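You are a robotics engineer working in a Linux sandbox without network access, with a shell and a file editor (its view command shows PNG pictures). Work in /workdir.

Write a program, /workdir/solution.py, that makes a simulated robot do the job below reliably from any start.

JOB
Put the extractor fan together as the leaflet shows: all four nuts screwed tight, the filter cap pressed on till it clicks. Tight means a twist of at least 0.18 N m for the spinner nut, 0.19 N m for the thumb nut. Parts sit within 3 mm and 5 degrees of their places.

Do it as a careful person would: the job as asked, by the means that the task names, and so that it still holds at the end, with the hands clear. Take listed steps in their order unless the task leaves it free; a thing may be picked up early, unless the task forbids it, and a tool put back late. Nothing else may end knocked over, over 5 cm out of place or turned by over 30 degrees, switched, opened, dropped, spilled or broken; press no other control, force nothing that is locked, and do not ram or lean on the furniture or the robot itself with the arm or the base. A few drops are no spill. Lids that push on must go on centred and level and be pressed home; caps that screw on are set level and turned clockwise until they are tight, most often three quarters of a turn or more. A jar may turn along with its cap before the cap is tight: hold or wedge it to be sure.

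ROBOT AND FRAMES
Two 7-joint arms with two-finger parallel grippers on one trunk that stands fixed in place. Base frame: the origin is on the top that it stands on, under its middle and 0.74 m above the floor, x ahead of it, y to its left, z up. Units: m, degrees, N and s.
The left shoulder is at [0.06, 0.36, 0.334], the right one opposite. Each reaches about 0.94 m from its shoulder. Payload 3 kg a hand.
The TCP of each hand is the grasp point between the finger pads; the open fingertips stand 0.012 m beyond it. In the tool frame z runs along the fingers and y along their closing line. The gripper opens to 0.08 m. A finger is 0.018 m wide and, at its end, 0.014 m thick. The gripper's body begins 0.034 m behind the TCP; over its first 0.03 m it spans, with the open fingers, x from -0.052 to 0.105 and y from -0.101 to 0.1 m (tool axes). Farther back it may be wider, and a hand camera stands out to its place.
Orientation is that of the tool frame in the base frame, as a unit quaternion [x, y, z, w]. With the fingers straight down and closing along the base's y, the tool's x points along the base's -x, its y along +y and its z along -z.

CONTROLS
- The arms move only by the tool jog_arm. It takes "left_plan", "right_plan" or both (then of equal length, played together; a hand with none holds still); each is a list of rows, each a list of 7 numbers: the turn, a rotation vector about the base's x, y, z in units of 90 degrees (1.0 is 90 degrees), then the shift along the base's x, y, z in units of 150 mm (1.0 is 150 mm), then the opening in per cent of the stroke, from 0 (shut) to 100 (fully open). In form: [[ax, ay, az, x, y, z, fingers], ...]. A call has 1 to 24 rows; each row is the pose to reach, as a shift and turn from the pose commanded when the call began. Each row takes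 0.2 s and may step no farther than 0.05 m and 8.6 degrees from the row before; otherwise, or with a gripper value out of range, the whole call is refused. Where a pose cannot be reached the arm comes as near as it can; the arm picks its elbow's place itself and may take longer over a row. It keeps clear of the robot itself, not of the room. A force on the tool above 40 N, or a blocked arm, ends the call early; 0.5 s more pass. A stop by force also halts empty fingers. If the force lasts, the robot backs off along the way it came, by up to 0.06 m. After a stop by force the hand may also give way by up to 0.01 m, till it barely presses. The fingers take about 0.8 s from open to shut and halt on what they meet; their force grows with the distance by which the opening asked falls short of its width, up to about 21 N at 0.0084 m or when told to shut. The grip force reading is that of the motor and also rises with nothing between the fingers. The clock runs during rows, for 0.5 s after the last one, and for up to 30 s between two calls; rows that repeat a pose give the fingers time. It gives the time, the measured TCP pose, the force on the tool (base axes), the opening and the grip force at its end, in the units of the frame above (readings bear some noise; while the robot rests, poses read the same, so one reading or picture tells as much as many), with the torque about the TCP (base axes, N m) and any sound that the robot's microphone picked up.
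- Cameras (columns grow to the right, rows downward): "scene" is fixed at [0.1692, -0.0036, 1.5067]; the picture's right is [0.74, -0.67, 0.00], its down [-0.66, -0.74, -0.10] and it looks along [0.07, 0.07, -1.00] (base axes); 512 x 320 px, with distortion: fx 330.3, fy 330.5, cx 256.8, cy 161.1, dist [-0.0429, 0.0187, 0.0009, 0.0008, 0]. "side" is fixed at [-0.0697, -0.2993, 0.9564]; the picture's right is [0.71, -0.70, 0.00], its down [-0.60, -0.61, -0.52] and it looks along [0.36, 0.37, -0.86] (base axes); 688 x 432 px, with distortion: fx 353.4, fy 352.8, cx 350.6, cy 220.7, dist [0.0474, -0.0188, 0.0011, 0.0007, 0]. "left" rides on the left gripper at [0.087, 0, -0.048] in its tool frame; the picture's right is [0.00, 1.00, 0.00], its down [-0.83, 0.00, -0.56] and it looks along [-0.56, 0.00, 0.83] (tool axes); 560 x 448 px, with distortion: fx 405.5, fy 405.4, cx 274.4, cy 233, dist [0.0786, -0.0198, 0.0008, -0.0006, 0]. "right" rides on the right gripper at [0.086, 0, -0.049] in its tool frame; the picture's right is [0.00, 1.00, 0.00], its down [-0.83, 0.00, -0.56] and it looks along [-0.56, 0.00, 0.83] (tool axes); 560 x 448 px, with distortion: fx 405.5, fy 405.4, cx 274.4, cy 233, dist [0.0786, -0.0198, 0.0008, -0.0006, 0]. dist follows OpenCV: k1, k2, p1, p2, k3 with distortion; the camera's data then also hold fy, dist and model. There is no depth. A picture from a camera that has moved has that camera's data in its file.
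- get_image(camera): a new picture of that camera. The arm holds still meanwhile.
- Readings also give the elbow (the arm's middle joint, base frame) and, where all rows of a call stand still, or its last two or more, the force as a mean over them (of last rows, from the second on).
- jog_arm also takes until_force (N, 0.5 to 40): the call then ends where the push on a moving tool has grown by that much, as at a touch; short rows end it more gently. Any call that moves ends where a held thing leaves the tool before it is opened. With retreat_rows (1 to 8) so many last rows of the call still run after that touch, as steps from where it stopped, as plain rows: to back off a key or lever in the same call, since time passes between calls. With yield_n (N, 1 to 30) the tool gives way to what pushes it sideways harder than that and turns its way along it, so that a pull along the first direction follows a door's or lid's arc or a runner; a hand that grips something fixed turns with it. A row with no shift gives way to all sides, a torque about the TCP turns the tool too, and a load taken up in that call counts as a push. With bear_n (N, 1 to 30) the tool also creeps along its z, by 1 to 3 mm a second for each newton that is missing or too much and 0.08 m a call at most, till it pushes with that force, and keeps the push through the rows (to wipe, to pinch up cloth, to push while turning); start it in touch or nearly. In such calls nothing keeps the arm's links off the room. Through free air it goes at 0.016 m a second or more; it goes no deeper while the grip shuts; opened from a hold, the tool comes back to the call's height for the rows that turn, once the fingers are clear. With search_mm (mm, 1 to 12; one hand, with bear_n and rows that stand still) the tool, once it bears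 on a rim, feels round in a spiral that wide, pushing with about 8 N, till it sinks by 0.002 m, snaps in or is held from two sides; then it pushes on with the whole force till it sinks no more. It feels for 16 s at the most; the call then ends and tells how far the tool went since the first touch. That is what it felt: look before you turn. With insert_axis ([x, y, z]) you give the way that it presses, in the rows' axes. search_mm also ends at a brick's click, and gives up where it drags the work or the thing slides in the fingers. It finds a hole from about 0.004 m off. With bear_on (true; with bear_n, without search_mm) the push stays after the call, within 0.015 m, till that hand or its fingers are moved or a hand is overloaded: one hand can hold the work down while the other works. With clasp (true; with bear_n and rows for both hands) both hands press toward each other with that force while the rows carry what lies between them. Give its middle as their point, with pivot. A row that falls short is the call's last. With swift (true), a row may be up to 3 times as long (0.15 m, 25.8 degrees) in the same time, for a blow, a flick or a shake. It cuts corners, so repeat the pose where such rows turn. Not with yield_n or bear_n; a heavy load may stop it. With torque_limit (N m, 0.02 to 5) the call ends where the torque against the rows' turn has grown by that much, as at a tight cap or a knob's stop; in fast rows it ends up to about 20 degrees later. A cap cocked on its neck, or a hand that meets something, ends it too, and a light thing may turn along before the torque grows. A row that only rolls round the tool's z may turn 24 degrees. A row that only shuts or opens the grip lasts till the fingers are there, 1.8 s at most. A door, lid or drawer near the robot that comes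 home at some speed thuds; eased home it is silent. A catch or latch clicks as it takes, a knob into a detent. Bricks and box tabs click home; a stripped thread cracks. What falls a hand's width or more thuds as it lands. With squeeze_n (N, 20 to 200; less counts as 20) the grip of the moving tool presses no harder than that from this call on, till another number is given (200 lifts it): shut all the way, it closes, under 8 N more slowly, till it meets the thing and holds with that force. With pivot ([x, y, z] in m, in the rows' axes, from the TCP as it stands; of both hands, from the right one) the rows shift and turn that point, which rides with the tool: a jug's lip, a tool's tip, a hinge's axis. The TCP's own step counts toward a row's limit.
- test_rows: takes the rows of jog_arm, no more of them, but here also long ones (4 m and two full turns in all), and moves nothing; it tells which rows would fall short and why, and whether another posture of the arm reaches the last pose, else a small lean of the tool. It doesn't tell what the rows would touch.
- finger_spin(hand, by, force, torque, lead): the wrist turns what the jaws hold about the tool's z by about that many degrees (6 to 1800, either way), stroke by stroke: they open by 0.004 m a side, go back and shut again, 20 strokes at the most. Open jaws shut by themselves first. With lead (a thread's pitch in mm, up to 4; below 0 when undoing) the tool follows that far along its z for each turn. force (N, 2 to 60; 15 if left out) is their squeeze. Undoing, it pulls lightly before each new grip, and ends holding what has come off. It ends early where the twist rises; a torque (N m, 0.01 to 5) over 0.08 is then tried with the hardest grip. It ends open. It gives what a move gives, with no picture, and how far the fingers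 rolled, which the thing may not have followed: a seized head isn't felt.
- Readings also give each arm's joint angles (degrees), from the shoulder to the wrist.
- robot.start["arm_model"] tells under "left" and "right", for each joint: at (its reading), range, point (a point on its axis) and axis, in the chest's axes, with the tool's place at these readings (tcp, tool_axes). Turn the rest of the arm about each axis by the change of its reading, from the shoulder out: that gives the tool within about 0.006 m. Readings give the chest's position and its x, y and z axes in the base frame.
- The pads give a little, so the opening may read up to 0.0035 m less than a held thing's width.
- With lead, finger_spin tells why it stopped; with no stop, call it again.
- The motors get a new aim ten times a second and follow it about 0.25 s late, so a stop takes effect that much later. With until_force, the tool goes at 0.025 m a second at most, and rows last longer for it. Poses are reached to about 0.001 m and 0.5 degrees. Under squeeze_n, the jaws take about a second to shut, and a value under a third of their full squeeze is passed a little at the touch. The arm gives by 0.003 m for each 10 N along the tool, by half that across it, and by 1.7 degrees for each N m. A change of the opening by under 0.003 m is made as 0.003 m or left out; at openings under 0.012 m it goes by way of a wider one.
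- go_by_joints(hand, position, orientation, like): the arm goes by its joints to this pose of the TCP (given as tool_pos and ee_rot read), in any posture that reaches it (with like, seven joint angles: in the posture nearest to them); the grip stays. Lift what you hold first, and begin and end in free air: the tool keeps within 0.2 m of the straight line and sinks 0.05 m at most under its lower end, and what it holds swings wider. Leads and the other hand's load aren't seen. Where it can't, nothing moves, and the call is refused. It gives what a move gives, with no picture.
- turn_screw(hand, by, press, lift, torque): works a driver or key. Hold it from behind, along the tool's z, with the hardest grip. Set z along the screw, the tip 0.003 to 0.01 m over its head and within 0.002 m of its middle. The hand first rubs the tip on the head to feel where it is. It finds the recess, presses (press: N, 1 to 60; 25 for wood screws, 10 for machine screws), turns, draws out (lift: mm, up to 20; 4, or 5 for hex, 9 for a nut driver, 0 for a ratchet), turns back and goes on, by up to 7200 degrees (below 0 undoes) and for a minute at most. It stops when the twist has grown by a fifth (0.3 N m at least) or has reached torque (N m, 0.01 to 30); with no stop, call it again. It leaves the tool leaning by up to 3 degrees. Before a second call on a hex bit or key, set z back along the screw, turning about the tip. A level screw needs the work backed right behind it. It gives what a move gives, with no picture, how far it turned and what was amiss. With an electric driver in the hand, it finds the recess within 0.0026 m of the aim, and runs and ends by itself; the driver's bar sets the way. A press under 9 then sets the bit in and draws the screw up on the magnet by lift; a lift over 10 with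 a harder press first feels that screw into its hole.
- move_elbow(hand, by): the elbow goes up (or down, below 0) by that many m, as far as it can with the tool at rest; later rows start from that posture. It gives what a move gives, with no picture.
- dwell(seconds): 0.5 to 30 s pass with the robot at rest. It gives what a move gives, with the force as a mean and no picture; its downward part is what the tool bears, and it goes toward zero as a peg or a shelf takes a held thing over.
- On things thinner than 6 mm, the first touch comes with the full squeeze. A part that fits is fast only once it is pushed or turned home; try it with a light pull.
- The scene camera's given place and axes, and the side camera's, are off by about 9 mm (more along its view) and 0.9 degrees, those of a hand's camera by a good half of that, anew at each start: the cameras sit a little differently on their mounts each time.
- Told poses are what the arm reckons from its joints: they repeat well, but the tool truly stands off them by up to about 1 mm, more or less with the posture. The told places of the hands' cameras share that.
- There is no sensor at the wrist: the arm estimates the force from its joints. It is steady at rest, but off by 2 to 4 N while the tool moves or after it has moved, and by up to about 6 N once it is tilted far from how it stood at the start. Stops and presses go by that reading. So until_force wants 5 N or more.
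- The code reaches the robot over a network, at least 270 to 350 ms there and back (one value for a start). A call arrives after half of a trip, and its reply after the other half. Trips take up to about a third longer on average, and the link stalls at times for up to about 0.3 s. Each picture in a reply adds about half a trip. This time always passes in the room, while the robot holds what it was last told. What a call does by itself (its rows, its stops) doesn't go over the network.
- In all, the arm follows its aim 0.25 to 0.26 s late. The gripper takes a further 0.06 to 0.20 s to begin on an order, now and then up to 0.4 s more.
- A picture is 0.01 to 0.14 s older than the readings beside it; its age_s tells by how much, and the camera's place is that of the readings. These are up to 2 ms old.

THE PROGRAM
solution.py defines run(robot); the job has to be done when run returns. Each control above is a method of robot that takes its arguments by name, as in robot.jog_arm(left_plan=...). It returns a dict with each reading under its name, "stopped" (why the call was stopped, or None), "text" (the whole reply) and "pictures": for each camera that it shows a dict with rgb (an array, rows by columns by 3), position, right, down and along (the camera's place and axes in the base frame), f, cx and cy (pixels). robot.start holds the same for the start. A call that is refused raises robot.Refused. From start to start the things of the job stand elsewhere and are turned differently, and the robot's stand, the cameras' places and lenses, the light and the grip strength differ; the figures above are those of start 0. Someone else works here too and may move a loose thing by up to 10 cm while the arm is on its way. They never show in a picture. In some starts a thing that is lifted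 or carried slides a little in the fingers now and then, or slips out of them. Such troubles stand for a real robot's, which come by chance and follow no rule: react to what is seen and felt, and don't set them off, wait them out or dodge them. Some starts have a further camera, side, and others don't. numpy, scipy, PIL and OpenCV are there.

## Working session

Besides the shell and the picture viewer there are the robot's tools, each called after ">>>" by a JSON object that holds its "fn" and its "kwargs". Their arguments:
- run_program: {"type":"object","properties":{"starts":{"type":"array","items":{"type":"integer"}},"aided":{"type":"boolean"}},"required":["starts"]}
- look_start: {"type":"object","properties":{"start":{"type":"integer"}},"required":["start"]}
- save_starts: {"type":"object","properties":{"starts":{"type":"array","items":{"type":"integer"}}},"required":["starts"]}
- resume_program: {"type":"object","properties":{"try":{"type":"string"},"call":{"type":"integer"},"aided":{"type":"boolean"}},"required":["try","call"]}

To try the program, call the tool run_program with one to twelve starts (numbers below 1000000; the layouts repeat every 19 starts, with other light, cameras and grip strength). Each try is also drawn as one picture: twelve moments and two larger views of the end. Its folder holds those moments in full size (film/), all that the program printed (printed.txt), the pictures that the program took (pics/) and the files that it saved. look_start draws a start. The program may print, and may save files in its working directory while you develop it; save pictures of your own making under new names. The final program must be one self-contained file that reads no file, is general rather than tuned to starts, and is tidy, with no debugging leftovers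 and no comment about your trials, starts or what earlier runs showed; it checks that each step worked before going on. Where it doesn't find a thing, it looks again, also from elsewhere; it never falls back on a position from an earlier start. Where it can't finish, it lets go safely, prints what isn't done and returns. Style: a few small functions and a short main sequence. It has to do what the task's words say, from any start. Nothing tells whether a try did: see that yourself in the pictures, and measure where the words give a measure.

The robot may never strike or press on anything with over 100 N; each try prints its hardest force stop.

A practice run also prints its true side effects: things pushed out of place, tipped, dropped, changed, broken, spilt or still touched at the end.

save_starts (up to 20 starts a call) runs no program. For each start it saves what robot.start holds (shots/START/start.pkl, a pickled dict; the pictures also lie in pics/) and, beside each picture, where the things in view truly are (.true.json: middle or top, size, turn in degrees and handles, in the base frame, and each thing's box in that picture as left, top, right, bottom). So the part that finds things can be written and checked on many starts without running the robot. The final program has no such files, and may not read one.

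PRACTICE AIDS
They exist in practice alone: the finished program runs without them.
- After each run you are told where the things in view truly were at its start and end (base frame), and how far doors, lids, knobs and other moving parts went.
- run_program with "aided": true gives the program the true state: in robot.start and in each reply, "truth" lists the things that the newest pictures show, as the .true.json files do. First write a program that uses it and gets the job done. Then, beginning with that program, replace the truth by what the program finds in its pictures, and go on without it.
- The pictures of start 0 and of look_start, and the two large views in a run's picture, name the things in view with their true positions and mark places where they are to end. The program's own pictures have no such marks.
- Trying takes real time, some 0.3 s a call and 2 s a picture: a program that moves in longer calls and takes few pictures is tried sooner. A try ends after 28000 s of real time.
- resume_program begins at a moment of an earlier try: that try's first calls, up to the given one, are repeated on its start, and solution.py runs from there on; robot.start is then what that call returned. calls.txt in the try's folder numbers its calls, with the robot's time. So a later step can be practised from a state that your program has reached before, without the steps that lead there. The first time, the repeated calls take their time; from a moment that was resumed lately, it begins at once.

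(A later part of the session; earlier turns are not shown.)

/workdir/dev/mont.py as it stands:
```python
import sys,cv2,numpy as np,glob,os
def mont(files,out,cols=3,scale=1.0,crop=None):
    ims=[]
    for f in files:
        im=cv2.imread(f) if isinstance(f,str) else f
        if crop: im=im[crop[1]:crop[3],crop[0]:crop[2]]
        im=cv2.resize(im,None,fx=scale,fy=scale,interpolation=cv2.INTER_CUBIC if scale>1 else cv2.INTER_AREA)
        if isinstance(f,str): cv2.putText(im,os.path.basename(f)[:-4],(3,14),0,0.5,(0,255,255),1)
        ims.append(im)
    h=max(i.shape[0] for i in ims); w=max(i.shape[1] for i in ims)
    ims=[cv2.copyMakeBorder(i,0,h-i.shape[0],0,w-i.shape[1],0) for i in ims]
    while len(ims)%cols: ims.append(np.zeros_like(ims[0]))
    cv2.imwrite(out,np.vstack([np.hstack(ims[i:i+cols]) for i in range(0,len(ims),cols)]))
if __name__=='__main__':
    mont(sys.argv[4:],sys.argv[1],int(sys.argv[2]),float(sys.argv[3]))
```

>>> {"fn": "run_program", "kwargs": {"starts": [19,21,22,23,24,25,26,27,28], "aided": true}}

```text
start 19: the program ran to its end; ended at 84 s after 53 calls; force stops 0; side effects: none; picture: runs/016_start19/film.png
truly, at the start (base frame, m): fan housing middle [0.276, 0.308, 0.042], turned -93.0 degrees; impeller middle [0.172, 0.104, 0.013], turned -100.0 degrees; rubber sleeve middle [0.422, 0.13, 0.01], turned -8.0 degrees; rubber sleeve middle [0.463, 0.149, 0.01], turned -143.0 degrees; rubber sleeve middle [0.422, 0.716, 0.01], turned -76.0 degrees; fan grille middle [0.184, 0.523, 0.015], turned 4.0 degrees; grease filter middle [0.131, -0.15, 0.009], turned 94.0 degrees; spinner nut middle [0.467, 0.342, 0.01], turned -79.0 degrees; thumb nut middle [0.433, 0.25, 0.008], turned -68.0 degrees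; thumb nut middle [0.391, -0.239, 0.008], turned 111.0 degrees; thumb nut middle [0.437, 0.0, 0.008], turned -39.0 degrees; leaflet middle [0.62, 0.237, 0.133], turned -88.0 degrees; leaflet middle [0.624, -0.445, 0.133], turned -90.0 degrees
truly, at the end (base frame, m): fan housing middle [0.276, 0.308, 0.042], turned -93.0 degrees; impeller middle [0.172, 0.104, 0.013], turned -100.0 degrees; rubber sleeve middle [0.422, 0.13, 0.01], turned -8.0 degrees; rubber sleeve middle [0.463, 0.149, 0.01], turned -143.0 degrees; rubber sleeve middle [0.422, 0.716, 0.01], turned -76.0 degrees; fan grille middle [0.184, 0.523, 0.015], turned 4.0 degrees; grease filter middle [0.131, -0.15, 0.009], turned 94.0 degrees; spinner nut middle [0.467, 0.342, 0.01], turned -79.0 degrees; thumb nut middle [0.433, 0.25, 0.008], turned -68.0 degrees; thumb nut middle [0.391, -0.239, 0.008], turned 111.0 degrees; thumb nut middle [0.437, 0.0, 0.008], turned -39.0 degrees; filter cap middle [0.362, 0.525, 0.009], turned 105.0 degrees; leaflet middle [0.624, -0.445, 0.133], turned -90.0 degrees

start 21: the program ran to its end; ended at 84 s after 53 calls; force stops 0; side effects: none; picture: runs/016_start21/film.png
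truly, at the start (base frame, m): fan housing middle [0.27, 0.273, 0.042], turned -179.0 degrees; impeller middle [0.135, 0.026, 0.013], turned 179.0 degrees; rubber sleeve middle [0.356, 0.579, 0.01], turned 139.0 degrees; rubber sleeve middle [0.497, 0.381, 0.01], turned -120.0 degrees; rubber sleeve middle [0.449, 0.368, 0.01], turned 90.0 degrees; fan grille middle [0.121, 0.539, 0.015], turned -60.0 degrees; grease filter middle [0.292, -0.198, 0.009], turned 145.0 degrees; spinner nut middle [0.429, 0.192, 0.01], turned 179.0 degrees; thumb nut middle [0.322, 0.133, 0.008], turned 111.0 degrees; thumb nut middle [0.538, -0.179, 0.008], turned -3.0 degrees; thumb nut middle [0.407, 0.142, 0.008], turned -174.0 degrees; filter cap middle [0.319, 0.432, 0.009], turned -7.0 degrees; leaflet middle [0.627, 0.24, 0.133], turned -89.0 degrees; leaflet middle [0.624, -0.445, 0.133], turned -90.0 degrees
truly, at the end (base frame, m): fan housing middle [0.27, 0.273, 0.042], turned -179.0 degrees; impeller middle [0.135, 0.026, 0.013], turned 179.0 degrees; rubber sleeve middle [0.356, 0.579, 0.01], turned 139.0 degrees; rubber sleeve middle [0.497, 0.381, 0.01], turned -120.0 degrees; rubber sleeve middle [0.449, 0.368, 0.01], turned 90.0 degrees; fan grille middle [0.121, 0.539, 0.015], turned -60.0 degrees; grease filter middle [0.292, -0.198, 0.009], turned 145.0 degrees; spinner nut middle [0.429, 0.192, 0.01], turned 179.0 degrees; thumb nut middle [0.322, 0.133, 0.008], turned 111.0 degrees; thumb nut middle [0.538, -0.179, 0.008], turned -3.0 degrees; thumb nut middle [0.407, 0.142, 0.008], turned -174.0 degrees; filter cap middle [0.319, 0.432, 0.009], turned -7.0 degrees; leaflet middle [0.624, -0.445, 0.133], turned -90.0 degrees

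start 22: the program ran to its end; ended at 78 s after 53 calls; force stops 0; side effects: none; picture: runs/016_start22/film.png
truly, at the start (base frame, m): fan housing middle [0.267, 0.223, 0.042], turned -7.0 degrees; impeller middle [0.172, -0.131, 0.013], turned 67.0 degrees; rubber sleeve middle [0.446, 0.345, 0.01], turned 144.0 degrees; rubber sleeve middle [0.441, 0.149, 0.01], turned 81.0 degrees; rubber sleeve middle [0.426, 0.408, 0.01], turned 92.0 degrees; fan grille middle [0.271, 0.485, 0.015], turned 41.0 degrees; grease filter middle [0.491, -0.239, 0.009], turned 90.0 degrees; spinner nut middle [0.444, 0.206, 0.01], turned 126.0 degrees; thumb nut middle [0.15, 0.043, 0.008], turned 61.0 degrees; thumb nut middle [0.353, -0.169, 0.008], turned -96.0 degrees; thumb nut middle [0.303, 0.029, 0.008], turned 180.0 degrees; filter cap middle [0.501, 0.469, 0.009], turned 89.0 degrees; leaflet middle [0.614, 0.069, 0.133], turned -94.0 degrees
truly, at the end (base frame, m): fan housing middle [0.267, 0.223, 0.042], turned -7.0 degrees; impeller middle [0.172, -0.131, 0.013], turned 67.0 degrees; rubber sleeve middle [0.446, 0.345, 0.01], turned 144.0 degrees; rubber sleeve middle [0.441, 0.149, 0.01], turned 81.0 degrees; rubber sleeve middle [0.426, 0.408, 0.01], turned 92.0 degrees; fan grille middle [0.271, 0.485, 0.015], turned 41.0 degrees; grease filter middle [0.491, -0.239, 0.009], turned 90.0 degrees; spinner nut middle [0.444, 0.206, 0.01], turned 126.0 degrees; thumb nut middle [0.15, 0.043, 0.008], turned 61.0 degrees; thumb nut middle [0.353, -0.169, 0.008], turned -96.0 degrees; thumb nut middle [0.303, 0.029, 0.008], turned 180.0 degrees; filter cap middle [0.501, 0.469, 0.009], turned 89.0 degrees

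start 23: the program ran to its end; ended at 78 s after 53 calls; force stops 0; side effects: none; picture: runs/016_start23/film.png
truly, at the start (base frame, m): fan housing middle [0.305, 0.242, 0.042], turned -165.0 degrees; impeller middle [0.19, 0.01, 0.013], turned 170.0 degrees; rubber sleeve middle [0.402, 0.497, 0.01], turned 110.0 degrees; rubber sleeve middle [0.433, 0.394, 0.01], turned 95.0 degrees; fan grille middle [0.238, 0.662, 0.015], turned -24.0 degrees; grease filter middle [0.18, -0.195, 0.009], turned 138.0 degrees; spinner nut middle [0.382, -0.196, 0.01], turned 89.0 degrees; thumb nut middle [0.307, -0.06, 0.008], turned -88.0 degrees; thumb nut middle [0.373, -0.015, 0.008], turned 42.0 degrees; thumb nut middle [0.314, -0.113, 0.008], turned 106.0 degrees; filter cap middle [0.52, 0.614, 0.009], turned -139.0 degrees; leaflet middle [0.6, 0.122, 0.133], turned -85.0 degrees
truly, at the end (base frame, m): fan housing middle [0.305, 0.242, 0.042], turned -165.0 degrees; impeller middle [0.19, 0.01, 0.013], turned 170.0 degrees; rubber sleeve middle [0.402, 0.497, 0.01], turned 110.0 degrees; rubber sleeve middle [0.257, 0.442, 0.01], turned -88.0 degrees; rubber sleeve middle [0.433, 0.394, 0.01], turned 95.0 degrees; fan grille middle [0.238, 0.662, 0.015], turned -24.0 degrees; grease filter middle [0.18, -0.195, 0.009], turned 138.0 degrees; spinner nut middle [0.382, -0.196, 0.01], turned 89.0 degrees; thumb nut middle [0.307, -0.06, 0.008], turned -88.0 degrees; thumb nut middle [0.373, -0.015, 0.008], turned 42.0 degrees; thumb nut middle [0.314, -0.113, 0.008], turned 106.0 degrees; filter cap middle [0.52, 0.614, 0.009], turned -139.0 degrees; leaflet middle [0.624, -0.445, 0.133], turned -90.0 degrees

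start 24: the program ran to its end; ended at 86 s after 53 calls; force stops 0; side effects: none; picture: runs/016_start24/film.png
truly, at the start (base frame, m): fan housing middle [0.312, 0.417, 0.042], turned -87.0 degrees; impeller middle [0.173, 0.185, 0.013], turned 93.0 degrees; rubber sleeve middle [0.284, 0.174, 0.01], turned -16.0 degrees; rubber sleeve middle [0.525, 0.677, 0.01], turned -117.0 degrees; rubber sleeve middle [0.444, 0.358, 0.01], turned 45.0 degrees; fan grille middle [0.307, 0.656, 0.015], turned 151.0 degrees; grease filter middle [0.179, -0.042, 0.009], turned 72.0 degrees; spinner nut middle [0.496, -0.075, 0.01], turned 82.0 degrees; thumb nut middle [0.36, 0.09, 0.008], turned 12.0 degrees; thumb nut middle [0.463, -0.017, 0.008], turned 63.0 degrees; thumb nut middle [0.429, -0.142, 0.008], turned 54.0 degrees; filter cap middle [0.522, 0.588, 0.009], turned -115.0 degrees; leaflet middle [0.598, 0.282, 0.133], turned -88.0 degrees; pot brush middle [0.335, -0.255, 0.041], turned 180.0 degrees
truly, at the end (base frame, m): fan housing middle [0.312, 0.417, 0.042], turned -87.0 degrees; impeller middle [0.173, 0.185, 0.013], turned 93.0 degrees; rubber sleeve middle [0.284, 0.174, 0.01], turned -16.0 degrees; rubber sleeve middle [0.525, 0.677, 0.01], turned -117.0 degrees; rubber sleeve middle [0.444, 0.358, 0.01], turned 45.0 degrees; fan grille middle [0.307, 0.656, 0.015], turned 151.0 degrees; grease filter middle [0.179, -0.042, 0.009], turned 72.0 degrees; spinner nut middle [0.496, -0.075, 0.01], turned 82.0 degrees; thumb nut middle [0.36, 0.09, 0.008], turned 12.0 degrees; thumb nut middle [0.463, -0.017, 0.008], turned 63.0 degrees; thumb nut middle [0.429, -0.142, 0.008], turned 54.0 degrees; filter cap middle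 [0.522, 0.588, 0.009], turned -115.0 degrees; amber soap bottle middle [0.36, -0.45, 0.052], turned -94.0 degrees; leaflet middle [0.624, -0.345, 0.133], turned -90.0 degrees

start 25: the program ran to its end; ended at 83 s after 53 calls; force stops 0; side effects: none; picture: runs/016_start25/film.png
truly, at the start (base frame, m): fan housing middle [0.299, 0.337, 0.042], turned 177.0 degrees; impeller middle [0.162, 0.114, 0.013], turned 94.0 degrees; rubber sleeve middle [0.44, 0.232, 0.01], turned -136.0 degrees; rubber sleeve middle [0.415, 0.149, 0.01], turned -68.0 degrees; rubber sleeve middle [0.468, 0.323, 0.01], turned 113.0 degrees; fan grille middle [0.32, 0.566, 0.015], turned 92.0 degrees; grease filter middle [0.351, -0.241, 0.009], turned -115.0 degrees; spinner nut middle [0.456, -0.051, 0.01], turned -63.0 degrees; thumb nut middle [0.373, 0.067, 0.008], turned -94.0 degrees; thumb nut middle [0.211, -0.026, 0.008], turned 167.0 degrees; thumb nut middle [0.292, 0.123, 0.008], turned 102.0 degrees; filter cap middle [0.587, 0.556, 0.009], turned -110.0 degrees; leaflet middle [0.611, 0.159, 0.133], turned -93.0 degrees
truly, at the end (base frame, m): fan housing middle [0.299, 0.337, 0.042], turned 177.0 degrees; impeller middle [0.162, 0.114, 0.013], turned 94.0 degrees; rubber sleeve middle [0.44, 0.232, 0.01], turned -136.0 degrees; rubber sleeve middle [0.415, 0.149, 0.01], turned -68.0 degrees; rubber sleeve middle [0.468, 0.323, 0.01], turned 113.0 degrees; fan grille middle [0.32, 0.566, 0.015], turned 92.0 degrees; grease filter middle [0.351, -0.241, 0.009], turned -115.0 degrees; spinner nut middle [0.456, -0.051, 0.01], turned -63.0 degrees; thumb nut middle [0.373, 0.067, 0.008], turned -94.0 degrees; thumb nut middle [0.211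, -0.026, 0.008], turned 167.0 degrees; thumb nut middle [0.292, 0.123, 0.008], turned 102.0 degrees; filter cap middle [0.587, 0.556, 0.009], turned -110.0 degrees

start 26: the program ran to its end; ended at 81 s after 53 calls; force stops 0; side effects: none; picture: runs/016_start26/film.png
truly, at the start (base frame, m): fan housing middle [0.203, 0.17, 0.042], turned -88.0 degrees; impeller middle [0.179, -0.091, 0.013], turned -41.0 degrees; rubber sleeve middle [0.43, 0.224, 0.01], turned 98.0 degrees; rubber sleeve middle [0.467, 0.283, 0.01], turned -150.0 degrees; rubber sleeve middle [0.428, 0.4, 0.01], turned -90.0 degrees; fan grille middle [0.242, 0.465, 0.015], turned -159.0 degrees; grease filter middle [0.272, -0.319, 0.009], turned -174.0 degrees; spinner nut middle [0.421, 0.169, 0.01], turned -141.0 degrees; thumb nut middle [0.362, -0.181, 0.008], turned 112.0 degrees; thumb nut middle [0.458, -0.173, 0.008], turned 128.0 degrees; thumb nut middle [0.484, -0.31, 0.008], turned -160.0 degrees; filter cap middle [0.526, 0.444, 0.009], turned -94.0 degrees; leaflet middle [0.605, 0.031, 0.133], turned -94.0 degrees; pot brush middle [0.335, -0.455, 0.041], turned -180.0 degrees; leaflet middle [0.624, -0.545, 0.133], turned -90.0 degrees; pump spring middle [0.25, -0.42, 0.013], turned -180.0 degrees
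truly, at the end (base frame, m): fan housing middle [0.203, 0.17, 0.042], turned -88.0 degrees; impeller middle [0.179, -0.091, 0.013], turned -41.0 degrees; rubber sleeve middle [0.43, 0.224, 0.01], turned 98.0 degrees; rubber sleeve middle [0.467, 0.283, 0.01], turned -150.0 degrees; rubber sleeve middle [0.428, 0.4, 0.01], turned -90.0 degrees; fan grille middle [0.242, 0.465, 0.015], turned -159.0 degrees; grease filter middle [0.272, -0.319, 0.009], turned -174.0 degrees; spinner nut middle [0.421, 0.169, 0.01], turned -141.0 degrees; thumb nut middle [0.362, -0.181, 0.008], turned 112.0 degrees; thumb nut middle [0.458, -0.173, 0.008], turned 128.0 degrees; thumb nut middle [0.484, -0.31, 0.008], turned -160.0 degrees; filter cap middle [0.526, 0.444, 0.009], turned -94.0 degrees

start 27: the program ran to its end; ended at 84 s after 53 calls; force stops 0; side effects: none; picture: runs/016_start27/film.png
truly, at the start (base frame, m): fan housing middle [0.36, 0.308, 0.042], turned -94.0 degrees; impeller middle [0.147, 0.095, 0.013], turned -173.0 degrees; rubber sleeve middle [0.461, 0.622, 0.01], turned -90.0 degrees; rubber sleeve middle [0.505, 0.644, 0.01], turned 45.0 degrees; rubber sleeve middle [0.421, 0.451, 0.01], turned -17.0 degrees; fan grille middle [0.109, 0.639, 0.015], turned 151.0 degrees; grease filter middle [0.188, -0.116, 0.009], turned 99.0 degrees; spinner nut middle [0.181, 0.281, 0.01], turned 48.0 degrees; thumb nut middle [0.342, 0.02, 0.008], turned 91.0 degrees; thumb nut middle [0.345, 0.144, 0.008], turned -113.0 degrees; thumb nut middle [0.467, 0.045, 0.008], turned -109.0 degrees; filter cap middle [0.383, 0.638, 0.009], turned -97.0 degrees; leaflet middle [0.614, 0.246, 0.133], turned -90.0 degrees
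truly, at the end (base frame, m): fan housing middle [0.36, 0.308, 0.042], turned -94.0 degrees; impeller middle [0.147, 0.095, 0.013], turned -173.0 degrees; rubber sleeve middle [0.461, 0.622, 0.01], turned -90.0 degrees; rubber sleeve middle [0.505, 0.644, 0.01], turned 45.0 degrees; rubber sleeve middle [0.421, 0.451, 0.01], turned -17.0 degrees; fan grille middle [0.109, 0.639, 0.015], turned 151.0 degrees; grease filter middle [0.188, -0.116, 0.009], turned 99.0 degrees; spinner nut middle [0.181, 0.281, 0.01], turned 48.0 degrees; thumb nut middle [0.342, 0.02, 0.008], turned 91.0 degrees; thumb nut middle [0.345, 0.144, 0.008], turned -113.0 degrees; thumb nut middle [0.467, 0.045, 0.008], turned -109.0 degrees; filter cap middle [0.383, 0.638, 0.009], turned -97.0 degrees; amber soap bottle middle [0.36, -0.45, 0.052], turned -94.0 degrees; leaflet middle [0.624, -0.345, 0.133], turned -90.0 degrees

start 28: the program ran to its end; ended at 81 s after 53 calls; force stops 0; side effects: none; picture: runs/016_start28/film.png
truly, at the start (base frame, m): fan housing middle [0.288, 0.33, 0.042], turned 3.0 degrees; impeller middle [0.175, 0.108, 0.013], turned 10.0 degrees; rubber sleeve middle [0.396, 0.121, 0.01], turned 127.0 degrees; rubber sleeve middle [0.438, 0.285, 0.01], turned 77.0 degrees; rubber sleeve middle [0.437, 0.186, 0.01], turned -138.0 degrees; fan grille middle [0.303, 0.648, 0.015], turned -169.0 degrees; grease filter middle [0.327, -0.189, 0.009], turned 159.0 degrees; spinner nut middle [0.463, 0.112, 0.01], turned -59.0 degrees; thumb nut middle [0.434, -0.007, 0.008], turned 74.0 degrees; thumb nut middle [0.307, 0.123, 0.008], turned 13.0 degrees; thumb nut middle [0.305, 0.04, 0.008], turned 28.0 degrees; filter cap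 middle [0.472, 0.58, 0.009], turned -97.0 degrees; leaflet middle [0.614, 0.243, 0.133], turned -93.0 degrees
truly, at the end (base frame, m): fan housing middle [0.288, 0.33, 0.042], turned 3.0 degrees; impeller middle [0.175, 0.108, 0.013], turned 10.0 degrees; rubber sleeve middle [0.396, 0.121, 0.01], turned 127.0 degrees; rubber sleeve middle [0.438, 0.285, 0.01], turned 77.0 degrees; rubber sleeve middle [0.437, 0.186, 0.01], turned -138.0 degrees; fan grille middle [0.303, 0.648, 0.015], turned -169.0 degrees; grease filter middle [0.327, -0.189, 0.009], turned 159.0 degrees; spinner nut middle [0.463, 0.112, 0.01], turned -59.0 degrees; thumb nut middle [0.434, -0.007, 0.008], turned 74.0 degrees; thumb nut middle [0.307, 0.123, 0.008], turned 13.0 degrees; thumb nut middle [0.305, 0.04, 0.008], turned 28.0 degrees; filter cap middle [0.472, 0.58, 0.009], turned -97.0 degrees; leaflet middle [0.624, -0.445, 0.133], turned -90.0 degrees
```

```bash
cd /workdir; cat runs/016_*/printed.txt | head; ls runs/016_start24; python3 dev/mont.py tmp/m.png 6 0.55 $(ls runs/016_start24/pics/*.png | grep -v 000_)
```

```text
calls.txt
film
film.png
pics
printed.txt
seen.json
solution.py
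```

View /workdir/tmp/m.png

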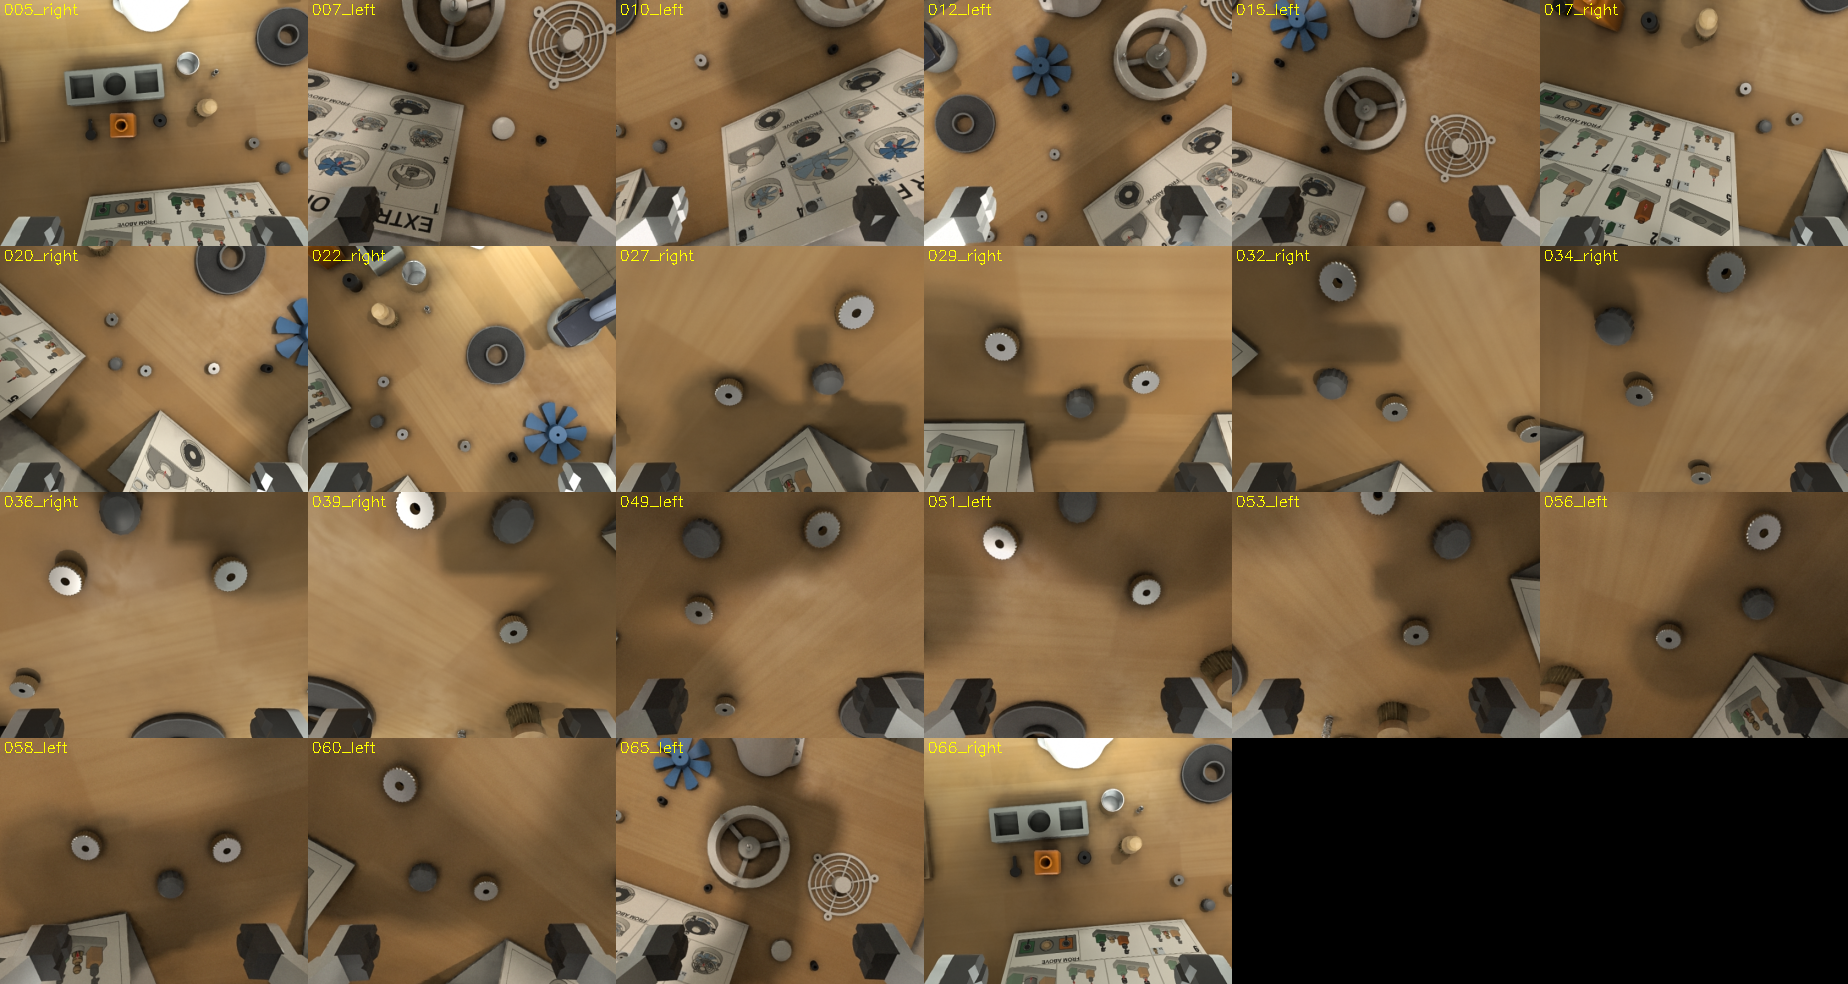

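```bash
cd /workdir; cat > dev/t1.py <<'E'
import cv2,numpy as np,glob,sys
sys.path.insert(0,'dev'); from mont import mont
ims=[]
for d,idx in (('012_start0',(0,1,3,4)),('012_start8',(0,1,3,4)),('012_start2',(0,1,3,4)),('016_start24',(0,1,3,7)),('016_start26',(0,1,3,7)),('016_start23',(0,1,3,7))):
    fs=[f for f in sorted(glob.glob(f'runs/{d}/pics/*.png')) if '000_' not in f]
    for i in idx:
        im=cv2.GaussianBlur(cv2.imread(fs[i]).astype(np.float32),(0,0),1); l=np.log(im+8)
        u=l[...,0]-l[...,2]; w=np.percentile(u[:320],35)
        print(d,i,np.percentile(u[:320],[5,35,60,95]).round(2),end=' | ')
        ims.append(cv2.applyColorMap(np.clip((u-w+0.25)*200,0,255).astype(np.uint8),cv2.COLORMAP_JET))
    print()
ims.append(cv2.applyColorMap(np.tile(np.clip((np.linspace(-.25,1.0,560)+.25)*200,0,255).astype(np.uint8),(448,1)),cv2.COLORMAP_JET))
mont(ims[:24],'tmp/m.png',6,0.55)
E
python3 dev/t1.py
```

```text
012_start0 0 [-0.41 -0.34 -0.3   0.21] | 012_start0 1 [-0.57 -0.49 -0.42  0.05] | 012_start0 3 [-0.56 -0.51 -0.47 -0.  ] | 012_start0 4 [-0.44 -0.37 -0.32  0.25] | 
012_start8 0 [-0.57 -0.48 -0.42  0.15] | 012_start8 1 [-0.67 -0.55 -0.49  0.01] | 012_start8 3 [-0.65 -0.58 -0.52 -0.05] | 012_start8 4 [-0.58 -0.48 -0.43  0.22] | 
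012_start2 0 [-0.64 -0.53 -0.45  0.09] | 012_start2 1 [-0.64 -0.54 -0.48  0.02] | 012_start2 3 [-0.61 -0.52 -0.49 -0.06] | 012_start2 4 [-0.6  -0.49 -0.42  0.27] | 
016_start24 0 [-0.69 -0.62 -0.58 -0.04] | 016_start24 1 [-0.78 -0.7  -0.54 -0.18] | 016_start24 3 [-0.74 -0.66 -0.62 -0.08] | 016_start24 7 [-0.69 -0.61 -0.57 -0.01] | 
016_start26 0 [-0.69 -0.58 -0.5   0.05] | 016_start26 1 [-0.72 -0.61 -0.56 -0.17] | 016_start26 3 [-0.65 -0.58 -0.54 -0.04] | 016_start26 7 [-0.66 -0.61 -0.54  0.09] | 
016_start23 0 [-0.66 -0.6  -0.52  0.01] | 016_start23 1 [-0.67 -0.61 -0.54 -0.02] | 016_start23 3 [-0.65 -0.57 -0.5   0.  ] | 016_start23 7 [-0.66 -0.57 -0.49  0.19] | 
```

View /workdir/tmp/m.png

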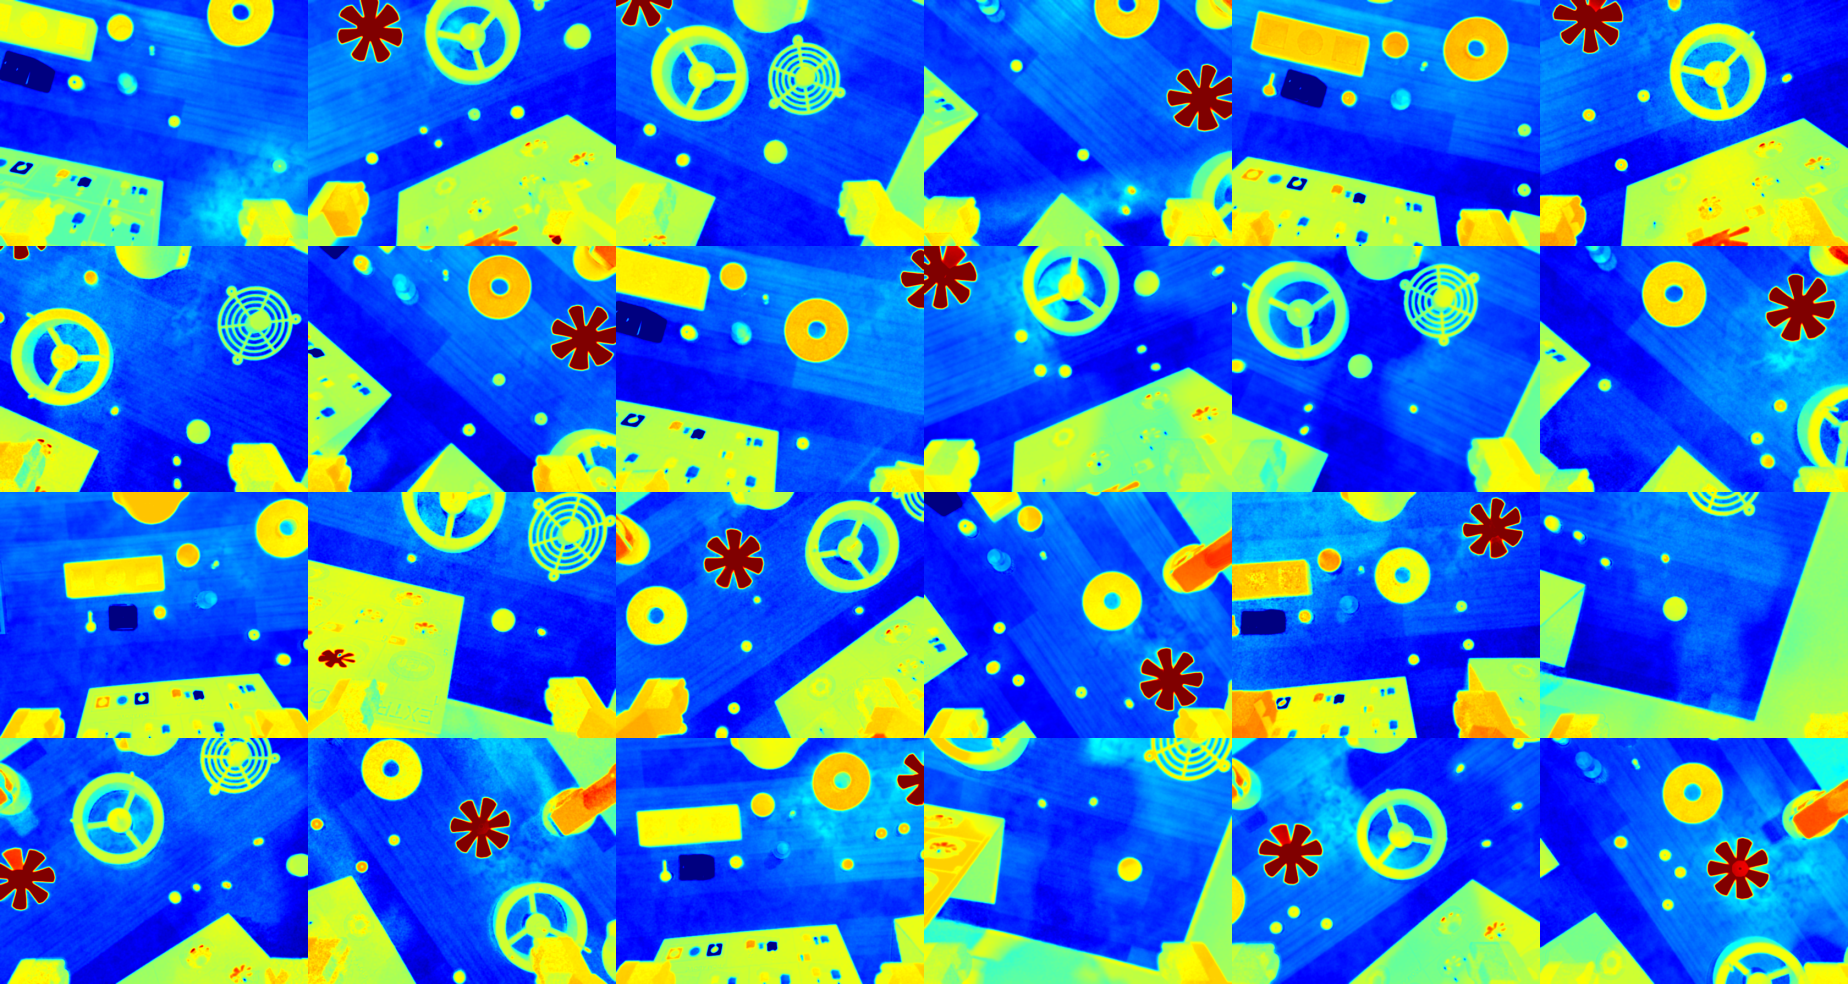

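```bash
cd /workdir; python3 - <<'E'
import cv2,glob,numpy as np,sys
sys.path.insert(0,'dev'); from mont import mont
P='runs/003_start0/pics/'
fs=[glob.glob(P+n+'_*.png')[0] for n in ('007','013','019','024','029','036','042','048','055')]
mont(fs,'tmp/m.png',3,1.0)
mont(sorted(glob.glob('runs/014_start0/pics/*left.png'))[:6],'tmp/m2.png',3,1.0)
E
```

```text
(no output)
```

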